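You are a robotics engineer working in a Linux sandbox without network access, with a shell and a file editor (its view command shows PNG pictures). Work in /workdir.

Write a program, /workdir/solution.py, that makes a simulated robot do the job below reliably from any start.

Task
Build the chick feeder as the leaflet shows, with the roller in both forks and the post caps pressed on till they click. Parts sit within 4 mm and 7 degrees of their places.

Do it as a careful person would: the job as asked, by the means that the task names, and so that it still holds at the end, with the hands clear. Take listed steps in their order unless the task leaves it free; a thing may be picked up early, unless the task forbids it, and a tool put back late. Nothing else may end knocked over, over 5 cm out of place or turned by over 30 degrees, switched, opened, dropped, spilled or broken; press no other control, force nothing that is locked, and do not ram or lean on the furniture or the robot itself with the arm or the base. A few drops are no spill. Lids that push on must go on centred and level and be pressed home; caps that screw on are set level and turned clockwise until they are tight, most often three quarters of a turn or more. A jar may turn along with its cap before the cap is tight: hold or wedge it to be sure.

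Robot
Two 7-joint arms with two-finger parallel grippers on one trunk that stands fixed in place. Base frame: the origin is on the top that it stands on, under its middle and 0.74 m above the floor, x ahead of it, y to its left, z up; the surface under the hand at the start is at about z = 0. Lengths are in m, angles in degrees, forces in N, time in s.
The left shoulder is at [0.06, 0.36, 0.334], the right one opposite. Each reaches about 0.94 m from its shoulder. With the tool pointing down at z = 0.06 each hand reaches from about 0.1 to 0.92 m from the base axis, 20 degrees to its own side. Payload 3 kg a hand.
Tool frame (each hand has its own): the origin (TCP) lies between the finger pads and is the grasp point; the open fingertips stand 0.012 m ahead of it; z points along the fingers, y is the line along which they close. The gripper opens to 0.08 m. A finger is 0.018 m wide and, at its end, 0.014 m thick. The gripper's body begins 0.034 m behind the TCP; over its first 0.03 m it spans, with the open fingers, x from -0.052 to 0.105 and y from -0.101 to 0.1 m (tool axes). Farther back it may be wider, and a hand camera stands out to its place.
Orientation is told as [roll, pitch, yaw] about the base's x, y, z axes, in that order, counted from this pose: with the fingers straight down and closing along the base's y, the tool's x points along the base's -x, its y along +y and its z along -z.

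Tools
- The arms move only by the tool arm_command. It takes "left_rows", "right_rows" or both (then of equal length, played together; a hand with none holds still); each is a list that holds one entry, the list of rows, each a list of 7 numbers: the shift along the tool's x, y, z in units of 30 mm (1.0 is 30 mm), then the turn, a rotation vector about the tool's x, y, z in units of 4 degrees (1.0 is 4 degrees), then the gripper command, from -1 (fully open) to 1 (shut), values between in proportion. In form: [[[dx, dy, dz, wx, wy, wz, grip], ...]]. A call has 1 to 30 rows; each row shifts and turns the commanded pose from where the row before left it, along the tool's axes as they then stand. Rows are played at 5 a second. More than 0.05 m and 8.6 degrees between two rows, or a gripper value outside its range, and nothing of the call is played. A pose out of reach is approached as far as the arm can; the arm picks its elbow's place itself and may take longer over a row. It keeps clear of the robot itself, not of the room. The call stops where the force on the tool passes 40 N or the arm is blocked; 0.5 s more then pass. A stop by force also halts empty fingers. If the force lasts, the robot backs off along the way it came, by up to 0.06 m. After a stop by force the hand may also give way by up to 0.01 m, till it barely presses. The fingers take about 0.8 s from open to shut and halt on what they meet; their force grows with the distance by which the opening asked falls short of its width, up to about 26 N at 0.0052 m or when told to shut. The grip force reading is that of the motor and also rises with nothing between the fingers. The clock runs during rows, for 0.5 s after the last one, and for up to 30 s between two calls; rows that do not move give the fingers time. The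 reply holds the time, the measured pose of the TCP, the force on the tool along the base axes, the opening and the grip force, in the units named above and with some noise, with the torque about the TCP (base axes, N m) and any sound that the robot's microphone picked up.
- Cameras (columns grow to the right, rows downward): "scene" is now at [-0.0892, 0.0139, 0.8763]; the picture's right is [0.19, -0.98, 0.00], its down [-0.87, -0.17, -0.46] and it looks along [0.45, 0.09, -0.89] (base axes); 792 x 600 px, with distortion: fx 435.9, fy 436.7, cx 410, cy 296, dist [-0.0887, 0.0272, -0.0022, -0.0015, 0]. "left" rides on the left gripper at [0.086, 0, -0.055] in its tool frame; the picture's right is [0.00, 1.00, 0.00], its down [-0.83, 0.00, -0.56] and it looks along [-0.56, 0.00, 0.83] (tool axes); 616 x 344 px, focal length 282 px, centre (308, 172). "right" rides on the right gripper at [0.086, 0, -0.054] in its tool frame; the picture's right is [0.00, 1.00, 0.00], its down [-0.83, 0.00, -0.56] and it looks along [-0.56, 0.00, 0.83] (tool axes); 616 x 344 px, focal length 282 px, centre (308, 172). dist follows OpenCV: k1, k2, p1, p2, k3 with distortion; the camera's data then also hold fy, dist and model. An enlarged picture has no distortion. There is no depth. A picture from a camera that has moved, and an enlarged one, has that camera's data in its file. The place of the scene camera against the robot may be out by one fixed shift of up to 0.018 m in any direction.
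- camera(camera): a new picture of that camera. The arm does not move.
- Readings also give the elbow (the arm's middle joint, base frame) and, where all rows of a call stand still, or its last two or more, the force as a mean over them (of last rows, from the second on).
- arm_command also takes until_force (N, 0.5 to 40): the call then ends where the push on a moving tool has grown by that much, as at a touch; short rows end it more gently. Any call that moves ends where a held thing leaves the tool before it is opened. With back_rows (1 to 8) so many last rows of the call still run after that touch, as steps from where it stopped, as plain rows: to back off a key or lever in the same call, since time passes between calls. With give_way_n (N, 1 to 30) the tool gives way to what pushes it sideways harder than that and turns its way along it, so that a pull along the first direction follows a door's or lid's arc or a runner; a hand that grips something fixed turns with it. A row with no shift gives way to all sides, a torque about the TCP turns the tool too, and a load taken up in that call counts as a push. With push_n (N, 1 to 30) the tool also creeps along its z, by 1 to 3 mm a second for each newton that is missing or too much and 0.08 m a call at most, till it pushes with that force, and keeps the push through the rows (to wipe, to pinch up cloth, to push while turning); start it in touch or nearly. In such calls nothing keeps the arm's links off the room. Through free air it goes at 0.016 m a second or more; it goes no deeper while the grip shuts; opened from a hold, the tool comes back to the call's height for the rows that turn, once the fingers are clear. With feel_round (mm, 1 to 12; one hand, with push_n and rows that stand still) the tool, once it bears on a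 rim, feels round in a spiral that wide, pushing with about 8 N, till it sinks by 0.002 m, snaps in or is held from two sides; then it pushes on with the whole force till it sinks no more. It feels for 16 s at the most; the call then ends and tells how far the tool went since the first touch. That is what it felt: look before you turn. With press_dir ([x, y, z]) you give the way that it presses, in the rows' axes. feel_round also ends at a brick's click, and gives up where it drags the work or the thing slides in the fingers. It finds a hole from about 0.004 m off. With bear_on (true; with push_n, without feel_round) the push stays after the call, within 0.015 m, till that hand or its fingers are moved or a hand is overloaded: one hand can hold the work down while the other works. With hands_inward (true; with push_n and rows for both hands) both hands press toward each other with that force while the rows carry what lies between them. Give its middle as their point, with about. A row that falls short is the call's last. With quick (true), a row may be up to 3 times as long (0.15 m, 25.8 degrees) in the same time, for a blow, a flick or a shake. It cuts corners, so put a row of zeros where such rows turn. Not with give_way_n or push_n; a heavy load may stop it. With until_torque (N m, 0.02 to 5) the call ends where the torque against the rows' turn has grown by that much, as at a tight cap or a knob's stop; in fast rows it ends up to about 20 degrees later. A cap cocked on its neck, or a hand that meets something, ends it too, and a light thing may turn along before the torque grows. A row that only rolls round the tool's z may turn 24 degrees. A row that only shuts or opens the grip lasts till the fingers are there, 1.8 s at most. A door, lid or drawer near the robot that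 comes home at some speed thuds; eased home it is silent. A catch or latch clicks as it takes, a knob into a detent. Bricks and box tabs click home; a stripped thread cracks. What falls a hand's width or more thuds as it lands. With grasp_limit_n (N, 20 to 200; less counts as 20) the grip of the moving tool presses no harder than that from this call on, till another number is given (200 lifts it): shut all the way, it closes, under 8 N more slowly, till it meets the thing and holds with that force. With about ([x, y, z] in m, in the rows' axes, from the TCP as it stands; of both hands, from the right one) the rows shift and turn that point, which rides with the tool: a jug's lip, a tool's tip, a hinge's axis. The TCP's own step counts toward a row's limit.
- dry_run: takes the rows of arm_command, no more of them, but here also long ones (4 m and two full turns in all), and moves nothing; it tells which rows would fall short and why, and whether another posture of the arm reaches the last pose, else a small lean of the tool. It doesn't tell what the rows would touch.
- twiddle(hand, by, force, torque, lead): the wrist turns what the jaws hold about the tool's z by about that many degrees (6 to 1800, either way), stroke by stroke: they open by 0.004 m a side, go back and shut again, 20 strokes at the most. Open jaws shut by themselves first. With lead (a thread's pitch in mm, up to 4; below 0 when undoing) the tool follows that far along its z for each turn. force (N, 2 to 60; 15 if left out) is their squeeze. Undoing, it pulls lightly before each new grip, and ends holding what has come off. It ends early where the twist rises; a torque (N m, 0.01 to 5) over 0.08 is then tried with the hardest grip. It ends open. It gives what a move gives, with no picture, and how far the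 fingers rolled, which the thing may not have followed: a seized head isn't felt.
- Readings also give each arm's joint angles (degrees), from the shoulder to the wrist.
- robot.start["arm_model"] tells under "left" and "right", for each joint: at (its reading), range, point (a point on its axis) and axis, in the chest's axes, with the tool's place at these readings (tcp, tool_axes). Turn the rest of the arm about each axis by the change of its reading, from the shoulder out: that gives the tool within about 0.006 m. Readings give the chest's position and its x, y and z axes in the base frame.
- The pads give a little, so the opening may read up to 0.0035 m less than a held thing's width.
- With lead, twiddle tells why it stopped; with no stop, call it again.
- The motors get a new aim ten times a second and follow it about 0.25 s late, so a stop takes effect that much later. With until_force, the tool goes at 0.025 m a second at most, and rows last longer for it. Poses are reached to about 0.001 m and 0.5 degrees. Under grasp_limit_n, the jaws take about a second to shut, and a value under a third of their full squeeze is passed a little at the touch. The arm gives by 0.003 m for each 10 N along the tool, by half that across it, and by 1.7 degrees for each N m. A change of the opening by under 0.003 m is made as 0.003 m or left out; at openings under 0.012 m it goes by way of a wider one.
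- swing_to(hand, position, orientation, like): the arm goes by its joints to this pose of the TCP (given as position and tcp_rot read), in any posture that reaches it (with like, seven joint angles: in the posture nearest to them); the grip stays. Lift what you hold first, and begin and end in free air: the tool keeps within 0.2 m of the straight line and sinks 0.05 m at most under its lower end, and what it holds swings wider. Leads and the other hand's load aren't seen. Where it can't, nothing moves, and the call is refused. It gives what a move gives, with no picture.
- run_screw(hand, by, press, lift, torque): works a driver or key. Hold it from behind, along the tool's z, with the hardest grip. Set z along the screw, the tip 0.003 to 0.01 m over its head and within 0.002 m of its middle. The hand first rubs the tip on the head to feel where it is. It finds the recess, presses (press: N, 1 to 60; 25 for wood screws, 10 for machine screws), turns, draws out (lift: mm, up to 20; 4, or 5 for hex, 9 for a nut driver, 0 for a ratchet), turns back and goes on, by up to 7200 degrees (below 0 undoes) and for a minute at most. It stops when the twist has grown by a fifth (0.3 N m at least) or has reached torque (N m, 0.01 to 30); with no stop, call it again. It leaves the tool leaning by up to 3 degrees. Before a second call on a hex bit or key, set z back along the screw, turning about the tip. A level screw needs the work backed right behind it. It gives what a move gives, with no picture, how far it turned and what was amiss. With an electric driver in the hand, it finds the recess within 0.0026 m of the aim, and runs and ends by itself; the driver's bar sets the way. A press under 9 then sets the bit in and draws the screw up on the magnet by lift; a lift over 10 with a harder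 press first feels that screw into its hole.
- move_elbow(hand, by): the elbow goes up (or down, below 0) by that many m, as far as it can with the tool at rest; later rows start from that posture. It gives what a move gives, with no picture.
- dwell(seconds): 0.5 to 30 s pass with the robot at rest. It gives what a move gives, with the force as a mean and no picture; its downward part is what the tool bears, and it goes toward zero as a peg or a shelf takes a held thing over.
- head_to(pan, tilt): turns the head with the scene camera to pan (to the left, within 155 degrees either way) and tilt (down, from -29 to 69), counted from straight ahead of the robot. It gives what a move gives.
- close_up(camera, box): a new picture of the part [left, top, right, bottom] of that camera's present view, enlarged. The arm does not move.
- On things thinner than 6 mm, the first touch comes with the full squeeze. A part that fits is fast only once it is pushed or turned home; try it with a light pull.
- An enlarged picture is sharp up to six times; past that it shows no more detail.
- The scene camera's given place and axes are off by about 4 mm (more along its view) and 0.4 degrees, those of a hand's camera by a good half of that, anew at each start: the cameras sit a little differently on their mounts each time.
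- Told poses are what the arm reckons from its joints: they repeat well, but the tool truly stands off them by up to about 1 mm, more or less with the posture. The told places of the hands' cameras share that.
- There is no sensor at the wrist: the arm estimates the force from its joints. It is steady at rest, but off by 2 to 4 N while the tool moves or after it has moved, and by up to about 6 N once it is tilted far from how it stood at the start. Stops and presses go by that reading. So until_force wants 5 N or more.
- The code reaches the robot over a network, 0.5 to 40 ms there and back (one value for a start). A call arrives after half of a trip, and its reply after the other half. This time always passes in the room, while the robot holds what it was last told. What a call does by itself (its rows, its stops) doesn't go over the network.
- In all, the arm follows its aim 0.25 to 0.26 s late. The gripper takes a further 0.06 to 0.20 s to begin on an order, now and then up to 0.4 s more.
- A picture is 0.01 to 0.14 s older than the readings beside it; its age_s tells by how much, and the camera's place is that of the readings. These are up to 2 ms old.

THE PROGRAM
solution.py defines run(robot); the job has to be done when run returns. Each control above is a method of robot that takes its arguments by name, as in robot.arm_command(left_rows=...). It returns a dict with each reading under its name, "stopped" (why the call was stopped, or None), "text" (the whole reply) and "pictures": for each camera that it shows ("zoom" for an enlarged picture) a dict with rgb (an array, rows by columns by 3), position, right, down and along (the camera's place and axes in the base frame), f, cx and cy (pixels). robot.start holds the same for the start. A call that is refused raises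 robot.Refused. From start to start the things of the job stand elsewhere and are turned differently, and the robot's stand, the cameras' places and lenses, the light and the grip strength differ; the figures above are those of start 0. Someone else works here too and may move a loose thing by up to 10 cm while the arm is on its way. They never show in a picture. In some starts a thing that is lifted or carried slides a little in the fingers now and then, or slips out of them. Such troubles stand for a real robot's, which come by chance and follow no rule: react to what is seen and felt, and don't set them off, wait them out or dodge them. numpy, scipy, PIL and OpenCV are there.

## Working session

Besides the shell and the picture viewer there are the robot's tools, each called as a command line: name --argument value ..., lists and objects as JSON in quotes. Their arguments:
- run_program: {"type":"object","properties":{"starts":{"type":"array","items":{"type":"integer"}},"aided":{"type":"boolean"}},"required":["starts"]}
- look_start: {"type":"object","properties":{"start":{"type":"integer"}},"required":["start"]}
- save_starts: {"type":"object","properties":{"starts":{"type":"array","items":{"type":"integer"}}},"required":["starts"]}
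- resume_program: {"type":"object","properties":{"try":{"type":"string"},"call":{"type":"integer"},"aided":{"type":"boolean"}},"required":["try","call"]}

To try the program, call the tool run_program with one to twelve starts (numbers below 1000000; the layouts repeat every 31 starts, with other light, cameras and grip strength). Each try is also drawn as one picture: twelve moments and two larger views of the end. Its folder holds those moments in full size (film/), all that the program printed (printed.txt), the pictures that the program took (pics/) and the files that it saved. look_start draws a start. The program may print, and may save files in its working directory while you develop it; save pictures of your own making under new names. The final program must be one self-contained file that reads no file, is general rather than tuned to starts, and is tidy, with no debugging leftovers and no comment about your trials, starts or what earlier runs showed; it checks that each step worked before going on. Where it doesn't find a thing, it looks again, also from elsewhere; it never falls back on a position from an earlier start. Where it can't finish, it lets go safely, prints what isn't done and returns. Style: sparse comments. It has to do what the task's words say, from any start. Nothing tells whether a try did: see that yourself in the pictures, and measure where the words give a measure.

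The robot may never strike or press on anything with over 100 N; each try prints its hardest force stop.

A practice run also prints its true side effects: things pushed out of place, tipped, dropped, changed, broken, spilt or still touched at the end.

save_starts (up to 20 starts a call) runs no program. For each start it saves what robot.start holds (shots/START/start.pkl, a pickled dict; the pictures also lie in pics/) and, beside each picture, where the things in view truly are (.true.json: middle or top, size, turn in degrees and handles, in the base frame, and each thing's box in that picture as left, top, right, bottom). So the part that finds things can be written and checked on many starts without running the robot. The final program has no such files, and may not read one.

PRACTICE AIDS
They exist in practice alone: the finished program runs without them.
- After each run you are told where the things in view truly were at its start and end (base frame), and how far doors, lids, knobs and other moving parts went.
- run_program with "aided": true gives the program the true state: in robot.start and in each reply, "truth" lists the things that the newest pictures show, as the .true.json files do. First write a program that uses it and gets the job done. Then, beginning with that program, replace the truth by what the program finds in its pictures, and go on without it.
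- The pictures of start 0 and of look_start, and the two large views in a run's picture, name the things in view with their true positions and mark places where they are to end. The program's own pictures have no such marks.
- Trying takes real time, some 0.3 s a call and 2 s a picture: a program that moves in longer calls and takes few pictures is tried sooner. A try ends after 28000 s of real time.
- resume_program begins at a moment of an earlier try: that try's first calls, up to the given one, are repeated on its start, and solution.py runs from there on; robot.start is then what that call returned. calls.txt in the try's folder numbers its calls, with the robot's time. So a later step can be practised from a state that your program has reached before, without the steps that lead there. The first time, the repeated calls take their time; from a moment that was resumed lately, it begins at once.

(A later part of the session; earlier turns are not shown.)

```bash
cd /workdir && ls && wc -l src/*.py
```

```text
dev
pics
runs
shots
solution.py
src
src_024
src_027
src_033
src_034
src_037
src_038
src_040
start0
    97 src/a_head.py
   204 src/b_shapes.py
   239 src/c_vision.py
   238 src/d_find.py
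   147 src/e_kin.py
   179 src/f_rig.py
   453 src/g_plan.py
   640 src/h_job.py
  2197 total
```

```bash
cd /workdir && cat src/h_job.py
```

```text
# ---------------------------------------------------------------- the job

ATTEMPTS = 8
RESTARTS = 12
SKIM = 1.2 * MM  # round a fallen part the fingertips go this much deeper than planned, down to what it lies on


class Moved(Trouble):
    """The part is no longer where it was seen."""


class Blocked(Trouble):
    """The hand cannot get there."""


class Step:
    """A part's place on the base in mm, and how far above that place it starts to go in."""

    def __init__(self, shape, x, z, entry):
        self.shape, self.place, self.entry = shape, shift(x * MM, 0, z * MM), entry * MM
        self.hover = self.entry + 0.04 + 0.4 * shape.half[0]  # a long part may have tipped in the fingers
        self.part = None


def leaflet_steps():
    return ([Step(TROUGH, 0, -7, 7)] + [Step(DIVIDER, x, -4, 37) for x in DIVIDER_AT]
            + [Step(HOOP, x, -22, 22) for x in HOOP_AT] + [Step(POST, x, -24, 24) for x in POST_AT]
            + [Step(ROLLER, 0, 98, 36)] + [Step(CAP, x, 113, 8) for x in POST_AT])


def nearest_twin(shape, T, like):
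    return min((T @ twin for twin in shape.twins), key=lambda option: apart(option, like)[1])


class Job:
    def __init__(self, robot):
        self.rig, self.steps = Rig(robot), leaflet_steps()
        self.room, self.planner, self.lost = None, None, {}

    # ---- getting about

    def swing(self, hand, q, T=None, splits=4):
        """Swings to the posture q; in halves where the tool's way bows too far or the robot finds no way."""
        tools = hand.arm.place(np.linspace(hand.q, q, 9))[0]
        T, path = tools[-1] if T is None else T, tools[:, :3, 3]
        bow = np.linalg.norm(path - np.linspace(path[0], path[-1], 9), axis=1).max()
        if not splits or (bow < 0.15 and path[:, 2].min() > min(path[0, 2], path[-1, 2]) - 0.035):
            try:
                return self.rig.swing(hand, T, q)
            except Refusal:
                if apart(hand.T, T)[0] < 0.12 and bow < 0.01 and np.abs(q - hand.q).max() < 40:
                    return self.rig.go(hand, T)
                if not splits:
                    raise
        self.swing(hand, (hand.q + q) / 2, splits=splits - 1)
        self.swing(hand, q, T, splits - 1)

    def travel(self, hand, T, q):
        """Swings to the pose T in the posture q."""
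        refused = []
        while len(refused) < 5:
            route = next(self.planner.routes(hand, q, refused), None)
            if route is None:
                break
            try:
                for via in route:
                    self.swing(hand, via, T if via is route[-1] else None)
                return
            except Refusal:
                refused.append(np.array([hand.q, via]))
        raise Blocked(f"there is no clear way for the {hand.name} arm")

    def park(self, *hands):
        for hand in hands:
            try:
                if apart(hand.T, hand.park[0])[0] > 0.02:
                    self.travel(hand, *hand.park)
            except Blocked:
                for one in (self.rig.other(hand), hand):
                    self.travel(one, *one.park)

    def peek(self, hands, points, distance, headings, slant=34, come_back=False):
        """A picture of the points from a hand's camera, or None where no hand gets there."""
        for hand, T, q in itertools.islice(self.planner.vantages(hands, points, distance, headings, slant), 3):
            start = hand.aim, hand.q
            try:
                self.travel(hand, T, q)
            except Blocked:
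                continue
            view = self.rig.look(hand.name)
            if come_back:
                self.travel(hand, *start)
            return view
        return None

    # ---- finding things

    def survey(self):
        rig = self.rig
        for hand in rig.hands:
            rig.glide(hand, raised(hand.T, max(0.0, 0.45 - hand.T[2, 3])), step=0.04)
            rig.swing(hand, *hand.park)
        for pan, tilt in ((0, 62), (12, 58), (-12, 58)):
            rig.robot.head_to(pan=pan, tilt=tilt)
            view = rig.overview()
            self.room = Room(rig.trunk, *table_top(view))
            bases = find(BASE, view, self.room.on_table, most=2)
            if bases and bases[0].support > 0.6:
                break
        else:
            raise Trouble("the base was not found")
        rig.mounts.add(view, bases[0])
        view.T = view.told @ rig.mounts.mend["scene"]
        self.planner, self.room.base = Planner(rig, self.room), rig.mounts.base
        view.balance = rig.balance["scene"] = colour_balance(view, self.room.base)
        for fit in find(LEAFLET, view, self.room.on_table):
            self.room.fixed += [(LEAFLET, fit.T), (STAND, fit.T @ spin(y=-29))]
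        self.spot(view)
        self.calibrate()
        self.search()
        view.T = view.told @ rig.mounts.mend["scene"]
        self.anchor(view)
        self.room.fixed += fixtures(view, self.room.things(), self.room.on_table)

    def calibrate(self):
        """Both hands look at the bare base from several sides, which tells how each camera sits."""
        rig, room = self.rig, self.room
        for hand in rig.hands:
            seen = 0
            for distance, heading in ((0.26, 90), (0.2, 0), (0.2, 180), (0.3, 270)):
                points = carry(room.base, grid((-60, 60), (-40, 40), 3))
                view = self.peek([hand], points, distance, [heading + heading_of(room.base) % 180 - 90])
                if view is None:
                    continue
                doubt = spread(3, 0.5) if seen else spread((10, 10, 4), (0.5, 0.5, 1))
                fit = Fit(BASE, room.base, doubt, [view], room.beside_base(), tries=300)
                if fit.support > 0.55:
                    rig.mounts.add(view, fit)
                    rig.balance.setdefault(hand.name, colour_balance(view, fit.T))
                    seen += 1
                    self.settle(rig.mounts.base)
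            if not seen:
                raise Trouble(f"the {hand.name} camera did not see the base")
            self.park(hand)

    def settle(self, base):
        """Moves all that the head has seen along with the base, to where the hands see it."""
        room = self.room
        change = shift(*(base - room.base)[:2, 3]) @ pose(room.base[:3, 3]) @ spin(
            z=heading_of(base) - heading_of(room.base)) @ pose(-room.base[:3, 3])
        room.base, room.fixed = base, [(shape, change @ T) for shape, T in room.fixed]
        for part in room.parts:
            part.T = change @ part.T

    def missing(self, shape):
        return sum(step.shape is shape for step in self.steps) - sum(p.shape is shape for p in self.room.parts)

    def spot(self, view):
        """Takes note of the missing parts that the picture shows."""
        room = self.room
        view.blockers += [(shape, T) for shape, T in room.fixed if shape is LEAFLET]
        for shape in GRASPS:
            if self.missing(shape):
                for fit in find(shape, view, room.on_table, room.things(), self.missing(shape)):
                    room.parts.append(Part(shape, fit.T, LOOKS[shape].rest[2, 3]))
                    rack = pose((*fit.T[:2, 3], 0)) @ spin(z=heading_of(fit.T))
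                    if shape in RACKS and all(apart(rack, T)[0] > 0.02 for _, T in room.fixed):
                        room.fixed.append((RACKS[shape], rack))

    def search(self):
        """Looks for missing parts with the hands' cameras, first where the head cannot see."""
        room = self.room
        spots = grid(np.arange(40, 800, 45), np.arange(-900, 900, 45), 10)
        spots = spots[room.on_table(spots) & (Solids(room.bounds + room.fixed).distance(spots) > 0.01)]
        worth = np.where(Solids(self.rig.head.blockers + room.things()).hide(self.rig.head.eye, spots), 1.0, 0.02)
        worth *= np.where(spots[:, 0] < 0.55, 1.0, 0.1)
        for _ in range(24):
            if not any(self.missing(shape) for shape in GRASPS):
                return
            close = cdist(spots, spots) < 0.12
            best = (close @ worth + 0.1 * worth).argmax()
            view = self.peek(self.rig.hands, spots[best] + grid(0, 0, (0, 10, 20)), 0.3, np.random.default_rng(best).permutation(12) * 30)
            worth[close[best]] *= 0.5
            if view is not None:
                self.spot(view)
                pixels, depth = view.project(spots)
                hidden = Solids(view.blockers + room.things()).hide(view.eye, spots)
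                worth[view.shows(pixels, 25) & (depth < 0.42) & ~hidden] *= 0.02

    def review(self):
        """Looks over the table again, forgets the parts that have gone from their places and finds them anew."""
        room = self.room
        self.park(*self.rig.hands)
        view = self.rig.overview()
        self.anchor(view)
        for part in [p for shape in GRASPS for p in room.loose(shape)]:
            around = Solids(view.blockers + room.things(part))
            hidden = around.hide(view.eye, carry(part.T, LOOKS[part.shape].core)).mean()
            gone = hidden < 0.3 and tinge(part.shape, part.T, view, view.marks(LOOKS[part.shape].tint)) < 0.4
            if not part.views if part.rest is None else gone:
                self.forget(part)
        if all(part.rest is not None for part in self.lost):
            self.spot(view)
        for part in self.lost:
            self.retrieve(part, view)
        self.spot(view)
        self.search()
        self.lost = {part: near for part, near in self.lost.items() if self.missing(part.shape)}

    def retrieve(self, part, overview):
        """Looks from several sides round where a part was lost. One that has fallen may lie anyhow."""
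        room, shape, views = self.room, part.shape, [overview]
        places = grid(np.arange(0, 900, 10), np.arange(-900, 900, 10), np.arange(10, 130, 10))
        places, near, rough = places[room.on_table(places)], self.lost[part] * (1, 1, 0) + 0.03 * UP, part.T
        for heading in np.arange(7) * 130:
            if not self.missing(shape):
                return
            views += filter(None, [self.peek(self.rig.hands, near + grid((-40, 40), (-40, 40), 20), 0.3, [heading])])
            if part.rest is not None:
                self.spot(views[-1])
            if not self.missing(shape):
                return
            rough, score = tumbled(shape, views, places, room.things(), rough)
            if score > 0.3:
                near = carry(rough, shape.middle)
            fit = len(views) > 3 and find_fallen(shape, views, [part.T, *rolled_over(shape, rough)], room.things())
            if fit and fit.support > 0.45 and (fit.supports > 0.35).sum() > 2:
                room.parts.append(Part(shape, fit.T, None))
                room.parts[-1].failed, room.parts[-1].views = part.failed, views[1:]

    def anchor(self, view, held=()):
        """Corrects a picture's pose so that it shows the base where it is known to be."""
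        room = self.room
        others = room.beside_base() + list(held)
        view.T = room.base @ inverse(Fit(BASE, room.base, spread(1.0, 0.1), [view], others, tries=30).T) @ view.T

    def forget(self, part, near=None):
        self.room.parts.remove(part)
        self.lost[part] = part.middle if near is None else near

    def sight(self, hand, part, views, doubt):
        """Adds a picture from the hand to the views and measures the loose part again."""
        shape, view, first = part.shape, self.rig.look(hand.name), not views and part.rest is not None
        views.append(view)
        if shape is ROLLER:
            views = [self.rig.close_up(carry(part.T, shape.corners))] + views
        part.settle()
        fit = Fit(shape, part.T, part.doubt(doubt), part.views + views, self.room.things(part), tries=max(120, int(40 * doubt)))
        there = fit.supports[-1] > (0.52 if first else 0.44) - 0.25 * tinge(shape, fit.T, view, view.marks(LOOKS[shape].tint))
        if not there or (shape is ROLLER and fit.lengthwise < 0.25):
            if not part.held:
                self.forget(part)
            raise Moved(f"the {shape.name} has been moved")
        part.T = fit.T
        return fit

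    # ---- picking up

    def grip(self, plan):
        """Brings the open jaws round the part, looking as they go, and shuts them."""
        rig, planner, part, hand, grasp = self.rig, self.planner, plan.part, plan.hand, plan.grasp
        depth = SKIM * (grasp not in GRASPS[part.shape])
        part.failed.append((hand, grasp))
        found = planner.approach(hand, part.T @ grasp.T, grasp.opening, *planner.surroundings(rig.other(hand)),
                                 give=2 * MM, lengthwise=part.held)
        if found is None:
            raise Trouble(f"the {part.shape.name} cannot be reached")
        _, hand.way, q = found

        def over(height):
            return raised(part.T @ grasp.T, height, hand.way)

        def room_at(T):
            return planner.hand_gap(T, grasp.opening, planner.surroundings(rig.other(hand))[0])

        rig.jaws(hand, grasp.opening)
        self.travel(hand, over(HOVER), q)
        hand.way_out, views = hand.aim, []
        self.sight(hand, part, views, 9.0 if part.held else 3.0)
        for side in (-0.06, 0.06) * (grasp.width < 0.01):  # thin parts are seen edge on from straight above
            T = hand.aim @ shift(y=side)
            if room_at(T) > 0.01 and hand.arm.follow(hand.q, T) is not None:
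                rig.go(hand, T)
                self.sight(hand, part, views, 2.0)
                rig.go(hand, over(HOVER - 0.02))
                break
        if room_at(over(depth)) < -1.5 * MM:
            raise Moved(f"the {part.shape.name} lies otherwise than it seemed")
        rig.go(hand, over(0.035))
        self.sight(hand, part, views, 1.5)
        rig.trim(hand, over(0.035))
        part.views = []
        if rig.glide(hand, raised(hand.aim, -0.035, hand.way), step=0.004, until_force=7):
            raise Trouble(f"the fingers met something beside the {part.shape.name}")
        self.sight(hand, part, views, 1.0)
        rig.trim(hand, over(-depth))
        if apart(hand.T, over(-depth))[0] > 3 * MM:
            raise Trouble(f"the hand does not get to the {part.shape.name}")
        rig.jaws(hand, 0)
        if not -3.5 * MM < hand.width - grasp.width < 2.5 * MM:
            raise Trouble(f"the {part.shape.name} was not gripped well")
        hand.part, hand.held_width, part.held = part, hand.width, True
        miss = inverse(hand.T) @ part.T @ grasp.T
        hand.hold = shift(y=-miss[1, 3]) @ miss @ inverse(grasp.shut)  # the jaws centre the part

    def pick(self, plan):
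        rig, part, hand = self.rig, plan.part, plan.hand
        self.park(rig.other(hand))
        self.grip(plan)
        hand.homes = [part.T]
        lift = 0.008 if part.shape in (TROUGH, CAP) else 0.03
        if rig.glide(hand, raised(hand.aim, lift), step=0.006):
            hand.part, part.held = None, False
            raise Trouble(f"the {part.shape.name} does not come up")
        rig.go(hand, raised(hand.aim, HOVER - lift, hand.way))
< truncated lines 318-342 >
...   T = nearest_twin(taker.shape, taker.part.T, self.room.base) @ inverse(taker.place) @ step.place
        return T if like is None else nearest_twin(step.shape, T, like)

    def seated(self, step, T, mm):
        """Whether the part at T is within that many mm of its place, with no corner standing higher than that."""
        seat, corners = self.seat(step, T), step.shape.corners
        distance, angle = apart(T, seat)
        return max(distance, *(carry(T, corners) - carry(seat, corners))[:, 2]) < mm * MM and angle < 5.5

    def watch(self, hand, step):
        """A picture of the held part from the side, by the other hand, if that gets there."""
        T, side = hand.T @ hand.hold, heading_of(hand.T) + 90
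        points = carry(T, step.shape.middle + step.shape.half * grid((-1, 1), (-1, 1), (-1, 0)) * 1100)
        view = self.peek([self.rig.other(hand)], points, 0.25, [side, side + 180], slant=55, come_back=True)
        return [view] if view else []

    def measure(self, hand, step, watched=False):
        """Looks at the held part and at its place from the hand, the head and perhaps the other hand."""
        rig, room, shape = self.rig, self.room, step.shape
        views = self.watch(hand, step) if watched else []
        T = hand.T @ hand.hold
        views[:0] = rig.look(hand.name), rig.close_up(np.vstack([carry(T, shape.corners), carry(room.base, BASE.corners)]))
        others = room.beside_base() + [(shape, T)]
        was = room.base
        room.base = Fit(BASE, was, spread((0.7, 0.7, 0.2), (0.05, 0.05, 0.15)), views[:1], others, tries=30).T
        for view in views[1:]:
            self.anchor(view, [(shape, T)])
        for part in (part for part in room.parts if part.built):
            part.T = room.base @ inverse(was) @ part.T
        taker = self.taker(step)
        if taker:
            cov = spread((0.6, 0.6, 0.3), (0.05, 0.05, 0.3) if taker.shape is TROUGH else (0.3, 0.3, 0.7))
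            taker.part.T = Fit(taker.shape, self.seat(taker), cov, views, room.things(taker.part) + [(shape, T)], tries=30).T
        fit = self.in_fingers(hand, views)
        if fit.support < 0.35:
            raise Trouble(f"the {shape.name} cannot be made out in the fingers")
        hand.hold = inverse(hand.T) @ fit.T

    def in_fingers(self, hand, views):
        """The best fit of the held part, which may have slid or tipped."""
        shape, fits = hand.part.shape, []
        edge_on = hand.width < 0.01 and len(views) < 3  # only a view from the side tells how a thin part has slid
        for doubt, tipped in ((0.5, 0), (2, 0), (6, 0), (12, 0), (6, 14), (6, -14), (6, 28), (6, -28)):
            if len(fits) > 2 and (edge_on or max(fit.support for fit in fits) > 0.62):
                break
            T, slip = hand.T @ spin(y=tipped) @ hand.hold, 0.3 if edge_on else doubt
            cov = spread((slip, 0.3, slip), (2 + doubt if shape is HOOP else 0.3, min(slip, 6), 0.4), hand.T)
            arm = lever(T[:3, 3] - hand.T[:3, 3])
            fits.append(Fit(shape, T, arm @ cov @ arm.T, views, self.room.things(), tries=int(30 + 40 * doubt)))
        return next(fit for fit in fits if fit.support > max(f.support for f in fits) - 0.03)

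    def mouth(self, hand, step):
        """The pose in which the held part starts to go in."""
        return raised(self.seat(step, hand.T @ hand.hold), step.entry)

    def bring(self, hand, T):
        """Moves the held part to the pose T, finely."""
        target = T @ inverse(hand.hold)
        distance, angle = apart(hand.T, target)
        if (distance < 3 * MM and angle < 2) or not self.rig.glide(hand, target, step=0.005, until_force=8):
            self.rig.trim(hand, target, hand.hold[:3, 3])

    def height(self, hand, step):
        return (hand.T @ hand.hold)[2, 3] - self.seat(step)[2, 3]

    def lower(self, hand, step, to, force=6):
        """Lowers the held part to that height above its place. Tells whether it touched on the way."""
        down = self.height(hand, step) - to
        return bool(self.rig.glide(hand, raised(hand.aim, -down), step=0.0012, until_force=force))

    def hook(self, hand, step, side):
        """From a touch on the rim: dips one corner of a square part, draws it against its mate, sets the part straight."""
        mouth = raised(self.mouth(hand, step), self.height(hand, step) - step.entry)
        outward = np.array([np.sign(mouth[:3, 0] @ (mouth - self.room.base)[:3, 3]), side, 0])
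        corner = 13 * MM * outward * (1 if step.shape is POST else -1)

        def tilted(aside, depth, angle):
            lean = pose(corner + (aside * outward - depth * UP) * MM, turn(unit(np.cross(UP, corner)) * angle * DEG))
            return mouth @ lean @ shift(*-corner) @ inverse(hand.hold)

        self.rig.glide(hand, raised(hand.aim, 4 * MM))
        self.rig.glide(hand, tilted(-2, -3, 14), step=0.01)
        self.rig.trim(hand, tilted(-2, -3, 14), hand.hold[:3, 3])
        for stage in ((-2, 3.3, 14), (2, 3.3, 14), (2.3, 3.6, 7), (2.3, 4.2, 0), (0, 4.6, 0)):
            if self.rig.glide(hand, tilted(*stage), step=0.004, until_force=8):
                return

    def enter(self, hand, step, attempt):
        """Gets the held part a little way in. Tells whether it went."""
        def blocked():
            return self.height(hand, step) > step.entry - 3.3 * MM

        self.bring(hand, raised(self.mouth(hand, step), 3 * MM))
        if self.lower(hand, step, step.entry - 6 * MM) and step.shape in (TROUGH, DIVIDER, HOOP):
            self.rig.feel(hand, push_n=10, feel_round=3 + attempt // 2)
        elif blocked() and step.shape in (POST, CAP):
            self.hook(hand, step, (-1) ** attempt)
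        return not blocked()

    def insert(self, hand, step):
        rig = self.rig
        for attempt in range(ATTEMPTS):
            self.measure(hand, step)
            self.bring(hand, raised(self.mouth(hand, step), 4 * MM))
            hand.way_out = raised(hand.aim, 0.01)
            self.measure(hand, step, watched=attempt > 0)
            rig.heard = ""
            if self.enter(hand, step, attempt):
                self.lower(hand, step, -3 * MM, force=10)
                if step.shape is CAP and self.height(hand, step) < 3.5 * MM:
                    rig.glide(hand, raised(hand.aim, -12 * MM), step=0.001, until_force=24)
                if step.shape is CAP and rig.clicked():
                    return
                self.measure(hand, step)
                if self.seated(step, hand.T @ hand.hold, 7 if step.shape is HOOP else 4):
                    return
            rig.glide(hand, raised(hand.aim, step.entry + 6 * MM - self.height(hand, step)), step=0.005)
        raise Trouble(f"the {step.shape.name} does not go in")

    def press(self, hand, step):
        """Presses a cap home with the shut fingertips."""
        rig = self.rig
        top = shift(*carry(self.seat(step), (0, 0, 18 * MM)) + UP * 12 * MM) @ spin(z=heading_of(hand.T) + 180) @ POINTING_DOWN
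        rig.jaws(hand, 0)
        for force in (28, 36):
            rig.go(hand, raised(top, 0.01))
            rig.trim(hand, raised(top, 0.01))
            rig.glide(hand, raised(top, -0.014), step=0.001, until_force=force)
            if rig.clicked():
                break
        else:
            print("A cap sits on its post, but no click was heard.")
        rig.go(hand, raised(top, 0.06))

    def let_go(self, hand):
        part, hand.part = hand.part, None
        part.T, part.held, part.rest = hand.T @ hand.hold, self.rig.other(hand).part is part, None
        hand.way_out = raised(hand.aim, 0.06, hand.way)
        self.rig.jaws(hand, hand.held_width + 14 * MM)
        self.rig.go(hand, hand.way_out, step=0.015)
        hand.way_out = None
        return part

    def carry_to(self, hand, seats, height):
        """Takes the held part to that height over the first of the seats that it can be brought to."""
        solids, other = self.room.solids(), self.rig.other(hand).body()
        for give, seat in itertools.product((0.0, 3 * MM), seats):
            T = off_table(seat @ inverse(hand.hold), hand.width + 12 * MM)
            found = self.planner.approach(hand, T, hand.width + 12 * MM, solids, other, height, give)
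            if found:
                _, hand.way, q = found
                self.travel(hand, raised(T, height, hand.way), q)
                return seat
        raise Blocked(f"the {hand.part.shape.name} cannot be brought to its place")

    def set_down(self, hand, spots):
        spot = self.carry_to(hand, spots, 0.04)
        above, down = hand.aim, raised(hand.aim, -0.04, hand.way)
        self.rig.glide(hand, raised(down, -4 * MM), step=0.002, until_force=6)
        if hand.T[2, 3] > down[2, 3] + 8 * MM:
            self.rig.go(hand, above)
            raise Blocked(f"the {hand.part.shape.name} met something on its way down")
        if apart(spot, hand.part.T)[0] > 0.02:
            hand.part.failed = []
        part = self.let_go(hand)
        part.T[2, 3], part.rest = spot[2, 3], spot[2, 3] if spot[2, 2] > 0.99 else None

    # ---- the steps

    def seats(self, step):
        return [self.seat(step) @ twin for twin in step.shape.twins if twin[2, 2] > 0]

    def fetch(self, part, step, to_come=()):
        """Moves a part that is hard to get at to the open table. Tells whether there was a way."""
        spots = self.planner.free_spots(part, self.seats(step), step.hover, to_come) if part.upright else []
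        plan = self.planner.plan(part, spots, 0.04, fine=False)
        if not plan and part.rest is None:
            plan, spots = self.planner.rescue(part), []
        if plan:
            self.pick(plan)
            self.set_down(plan.hand, [plan.seat] + spots)
        return bool(plan)

    def look_ahead(self):
        """Moves the roller and the caps aside in good time where the growing feeder would shut them in."""
        for shape in (ROLLER, CAP):
            index = [step.shape for step in self.steps].index(shape)
            step, to_come = self.steps[index], [(s.shape, self.seat(s)) for s in self.steps[:index]]
            for part in self.room.loose(shape):
                if not part.handy and len(part.failed) < 3 and not self.steps[index - 1].part:
                    plan = self.planner.plan_ahead(part, self.seats(step), step.hover, to_come)
                    part.handy = bool(plan and plan.cost < 6) or self.fetch(part, step, to_come)

    def choose(self, step):
        """A plan for the step, if need be after moving a part to where it is easier to take."""
        planner, seats = self.planner, self.seats(step)
        for _ in range(3):
            parts = self.room.loose(step.shape)
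            parts.sort(key=lambda part: (part.rest is not None, np.linalg.norm(part.middle - seats[0][:3, 3])))
            plans = (planner.plan(part, seats, step.hover) or planner.relay(part, seats, step.hover) for part in parts)
            plans = list(itertools.islice(filter(None, plans), 2))
            if plans:
                return min(plans, key=lambda plan: plan.cost - 15 * (plan.part.rest is None))  # a fallen one may be in the way
            if not any(self.fetch(part, step) for part in parts):
                break
        raise Trouble(f"no {step.shape.name} was found that can be taken")

    def build(self, step):
        self.look_ahead()
        plan = self.choose(step)
        self.pick(plan)
        if plan.then:
            self.hand_over(plan.hand, plan.then)
            plan = plan.then
        hand = plan.hand
        self.carry_to(hand, [plan.seat] + self.seats(step), step.hover)
        self.insert(hand, step)
        part = self.let_go(hand)
        if step.shape is CAP and not self.rig.clicked():
            self.press(hand, step)
        seat = self.seat(step, part.T)
        fit = Fit(step.shape, seat, spread(1.5, 2.0 if step.shape is HOOP else 0.7), [self.rig.look(hand.name)],
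                  self.room.things(part))
        part.T = fit.T
        if step.shape is CAP and self.rig.clicked():
            part.T = seat
        elif fit.support < 0.3 or not self.seated(step, fit.T, 4):
            raise Trouble(f"the {step.shape.name} did not stay in its place")
        part.built, step.part = True, part

    def put_away(self, hand):
        """Puts what the hand holds back where it was, or else on the open table."""
        part = hand.part
        self.park(self.rig.other(hand))
        step = next(s for s in self.steps if s.shape is part.shape and not s.part)
        try:
            self.set_down(hand, hand.homes)
        except Blocked:
            hanging = self.planner.open_spots(part, grounded(part.shape, POINTING_DOWN @ hand.hold))
            self.set_down(hand, self.planner.free_spots(part, self.seats(step), step.hover) + list(itertools.islice(hanging, 12)))

    def free(self, hand):
        """Takes the hand out of where it is and empties it."""
        if hand.part and hand.empty():
            hand.part.rest = None
            self.forget(hand.part, carry(hand.T @ hand.hold, hand.part.shape.middle))
            hand.part = None
        if hand.way_out is not None:
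            if not hand.part:
                self.rig.jaws(hand, max(hand.width + 12 * MM, OPEN * (1 - hand.grip) / 2))
            self.rig.glide(hand, hand.way_out, step=0.006)
            hand.way_out = None
        if hand.part:
            self.put_away(hand)

    def lay_down(self, hand):
        """Lowers what the hand still holds until it rests on something, and lets go."""
        if hand.part:
            self.rig.glide(hand, raised(hand.aim, -hand.T[2, 3]), step=0.005, until_force=6)
            self.let_go(hand)

    def by_load(self):
        return sorted(self.rig.hands, key=lambda hand: hand.part is not None)

    def complete(self, step):
        for attempt in range(RESTARTS):
            try:
                if attempt:
                    for hand in self.by_load():
                        self.free(hand)
                    self.review()
                return self.build(step)
            except Trouble:
                if attempt == RESTARTS - 1:
                    raise

    def work(self):
        self.survey()
        for step in self.steps:
            self.complete(step)

    def leave(self):
        """Ends with both hands empty and clear of the work."""
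        for action, hand in itertools.product((self.free, self.lay_down, self.park), self.by_load()):
            try:
                action(hand)
            except (Trouble, self.rig.robot.Refused) as trouble:
                print(f"While clearing the hands: {trouble}.")


def run(robot):
    job = Job(robot)
    try:
        job.work()
    except (Trouble, robot.Refused) as trouble:
        print(f"Stopped: {trouble}.")
    job.leave()
    undone = [step.shape.name for step in job.steps if not step.part]
    print(f"Not done: {', '.join(undone)}." if undone else "The feeder is built.")
```

```bash
cd /workdir && sed -n 312,345p src/h_job.py; cat src/a_head.py
```

```text
        hand.homes = [part.T]
        lift = 0.008 if part.shape in (TROUGH, CAP) else 0.03
        if rig.glide(hand, raised(hand.aim, lift), step=0.006):
            hand.part, part.held = None, False
            raise Trouble(f"the {part.shape.name} does not come up")
        rig.go(hand, raised(hand.aim, HOVER - lift, hand.way))
        hand.way_out = None

    def hand_over(self, giver, plan):
        meeting = self.planner.meeting(giver, plan.grasp)
        if meeting is None:
            raise Blocked(f"the {plan.part.shape.name} cannot be passed to the other hand")
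        self.travel(giver, *meeting[1:])
        plan.part.T, giver.way = giver.T @ giver.hold, -giver.T[:3, 2]
        self.grip(plan)
        plan.hand.homes, plan.hand.way_out = [], None
        self.let_go(giver)
        self.park(giver)

    # ---- putting in

    def taker(self, step):
        """The step already done whose part takes this step's part, unless the base does."""
        takers = [s for s in self.steps if s.part and s.shape is {DIVIDER: TROUGH, CAP: POST}.get(step.shape)]
        return min(takers, key=lambda s: apart(s.place, step.place)[0], default=None)

    def seat(self, step, like=None):
        """Where the step's part belongs; of poses that look the same, the one most like the given one."""
        T, taker = self.room.base @ step.place, self.taker(step)
        if taker:
            T = nearest_twin(taker.shape, taker.part.T, self.room.base) @ inverse(taker.place) @ step.place
        return T if like is None else nearest_twin(step.shape, T, like)

    def seated(self, step, T, mm):
"""Builds the chick feeder: trough, dividers, hoops, posts, roller, caps.

Poses are 4x4 matrices in the base frame. Parts are found by colour, located by fitting
their edges to pictures, and measured again in the fingers just before they go in.
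"""
import copy
import itertools
from collections import namedtuple

import cv2
import numpy as np
from scipy.linalg import block_diag
from scipy.spatial.distance import cdist
from scipy.spatial.transform import Rotation

MM = 0.001
DEG = np.pi / 180
HANDS = ("left", "right")
UP = np.array([0.0, 0.0, 1.0])


class Trouble(Exception):
    """A step did not work out."""


# ---------------------------------------------------------------- poses

def pose(position=(0, 0, 0), rotation=None):
    T = np.eye(4)
    T[:3, 3] = position
    if rotation is not None:
        T[:3, :3] = rotation
    return T


def turn(vector):
    return Rotation.from_rotvec(vector).as_matrix()


def spin(x=0.0, y=0.0, z=0.0):
    return pose(rotation=Rotation.from_euler("xyz", [x, y, z], degrees=True).as_matrix())


def shift(x=0.0, y=0.0, z=0.0):
    return pose((x, y, z))


def inverse(T):
    return pose(-T[:3, :3].T @ T[:3, 3], T[:3, :3].T)


def carry(T, points):
    return np.asarray(points, float) @ T[:3, :3].T + T[:3, 3]


def nudged(T, delta):
    """T shifted by delta[:3] and turned about its own origin by delta[3:], in base axes."""
    return pose(T[:3, 3] + delta[:3], turn(delta[3:]) @ T[:3, :3])


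def offset(A, B):
    """The nudge that takes A to B."""
    return np.r_[B[:3, 3] - A[:3, 3], Rotation.from_matrix(B[:3, :3] @ A[:3, :3].T).as_rotvec()]


def apart(A, B):
    """Distance in m and angle in degrees between two poses."""
    d = offset(A, B)
    return np.linalg.norm(d[:3]), np.linalg.norm(d[3:]) / DEG


def heading_of(T):
    return np.arctan2(T[1, 0], T[0, 0]) / DEG


def unit(v):
    v = np.asarray(v, float)
    return v / np.maximum(np.linalg.norm(v, axis=-1, keepdims=True), 1e-12)


def spread(mm, degrees, axes=None):
    """Covariance of a pose from its standard deviations along and about the given axes."""
    C = np.diag(np.r_[np.broadcast_to(mm, 3) * MM, np.broadcast_to(degrees, 3) * DEG] ** 2)
    if axes is None:
        return C
    A = np.kron(np.eye(2), axes[:3, :3])
    return A @ C @ A.T


def lever(arm):
    """Takes a nudge about one point to the same motion about the point that lies arm from it."""
    A = np.eye(6)
    A[:3, 3:] = np.cross(np.eye(3), arm).T
    return A


POINTING_DOWN = spin(y=180)
```

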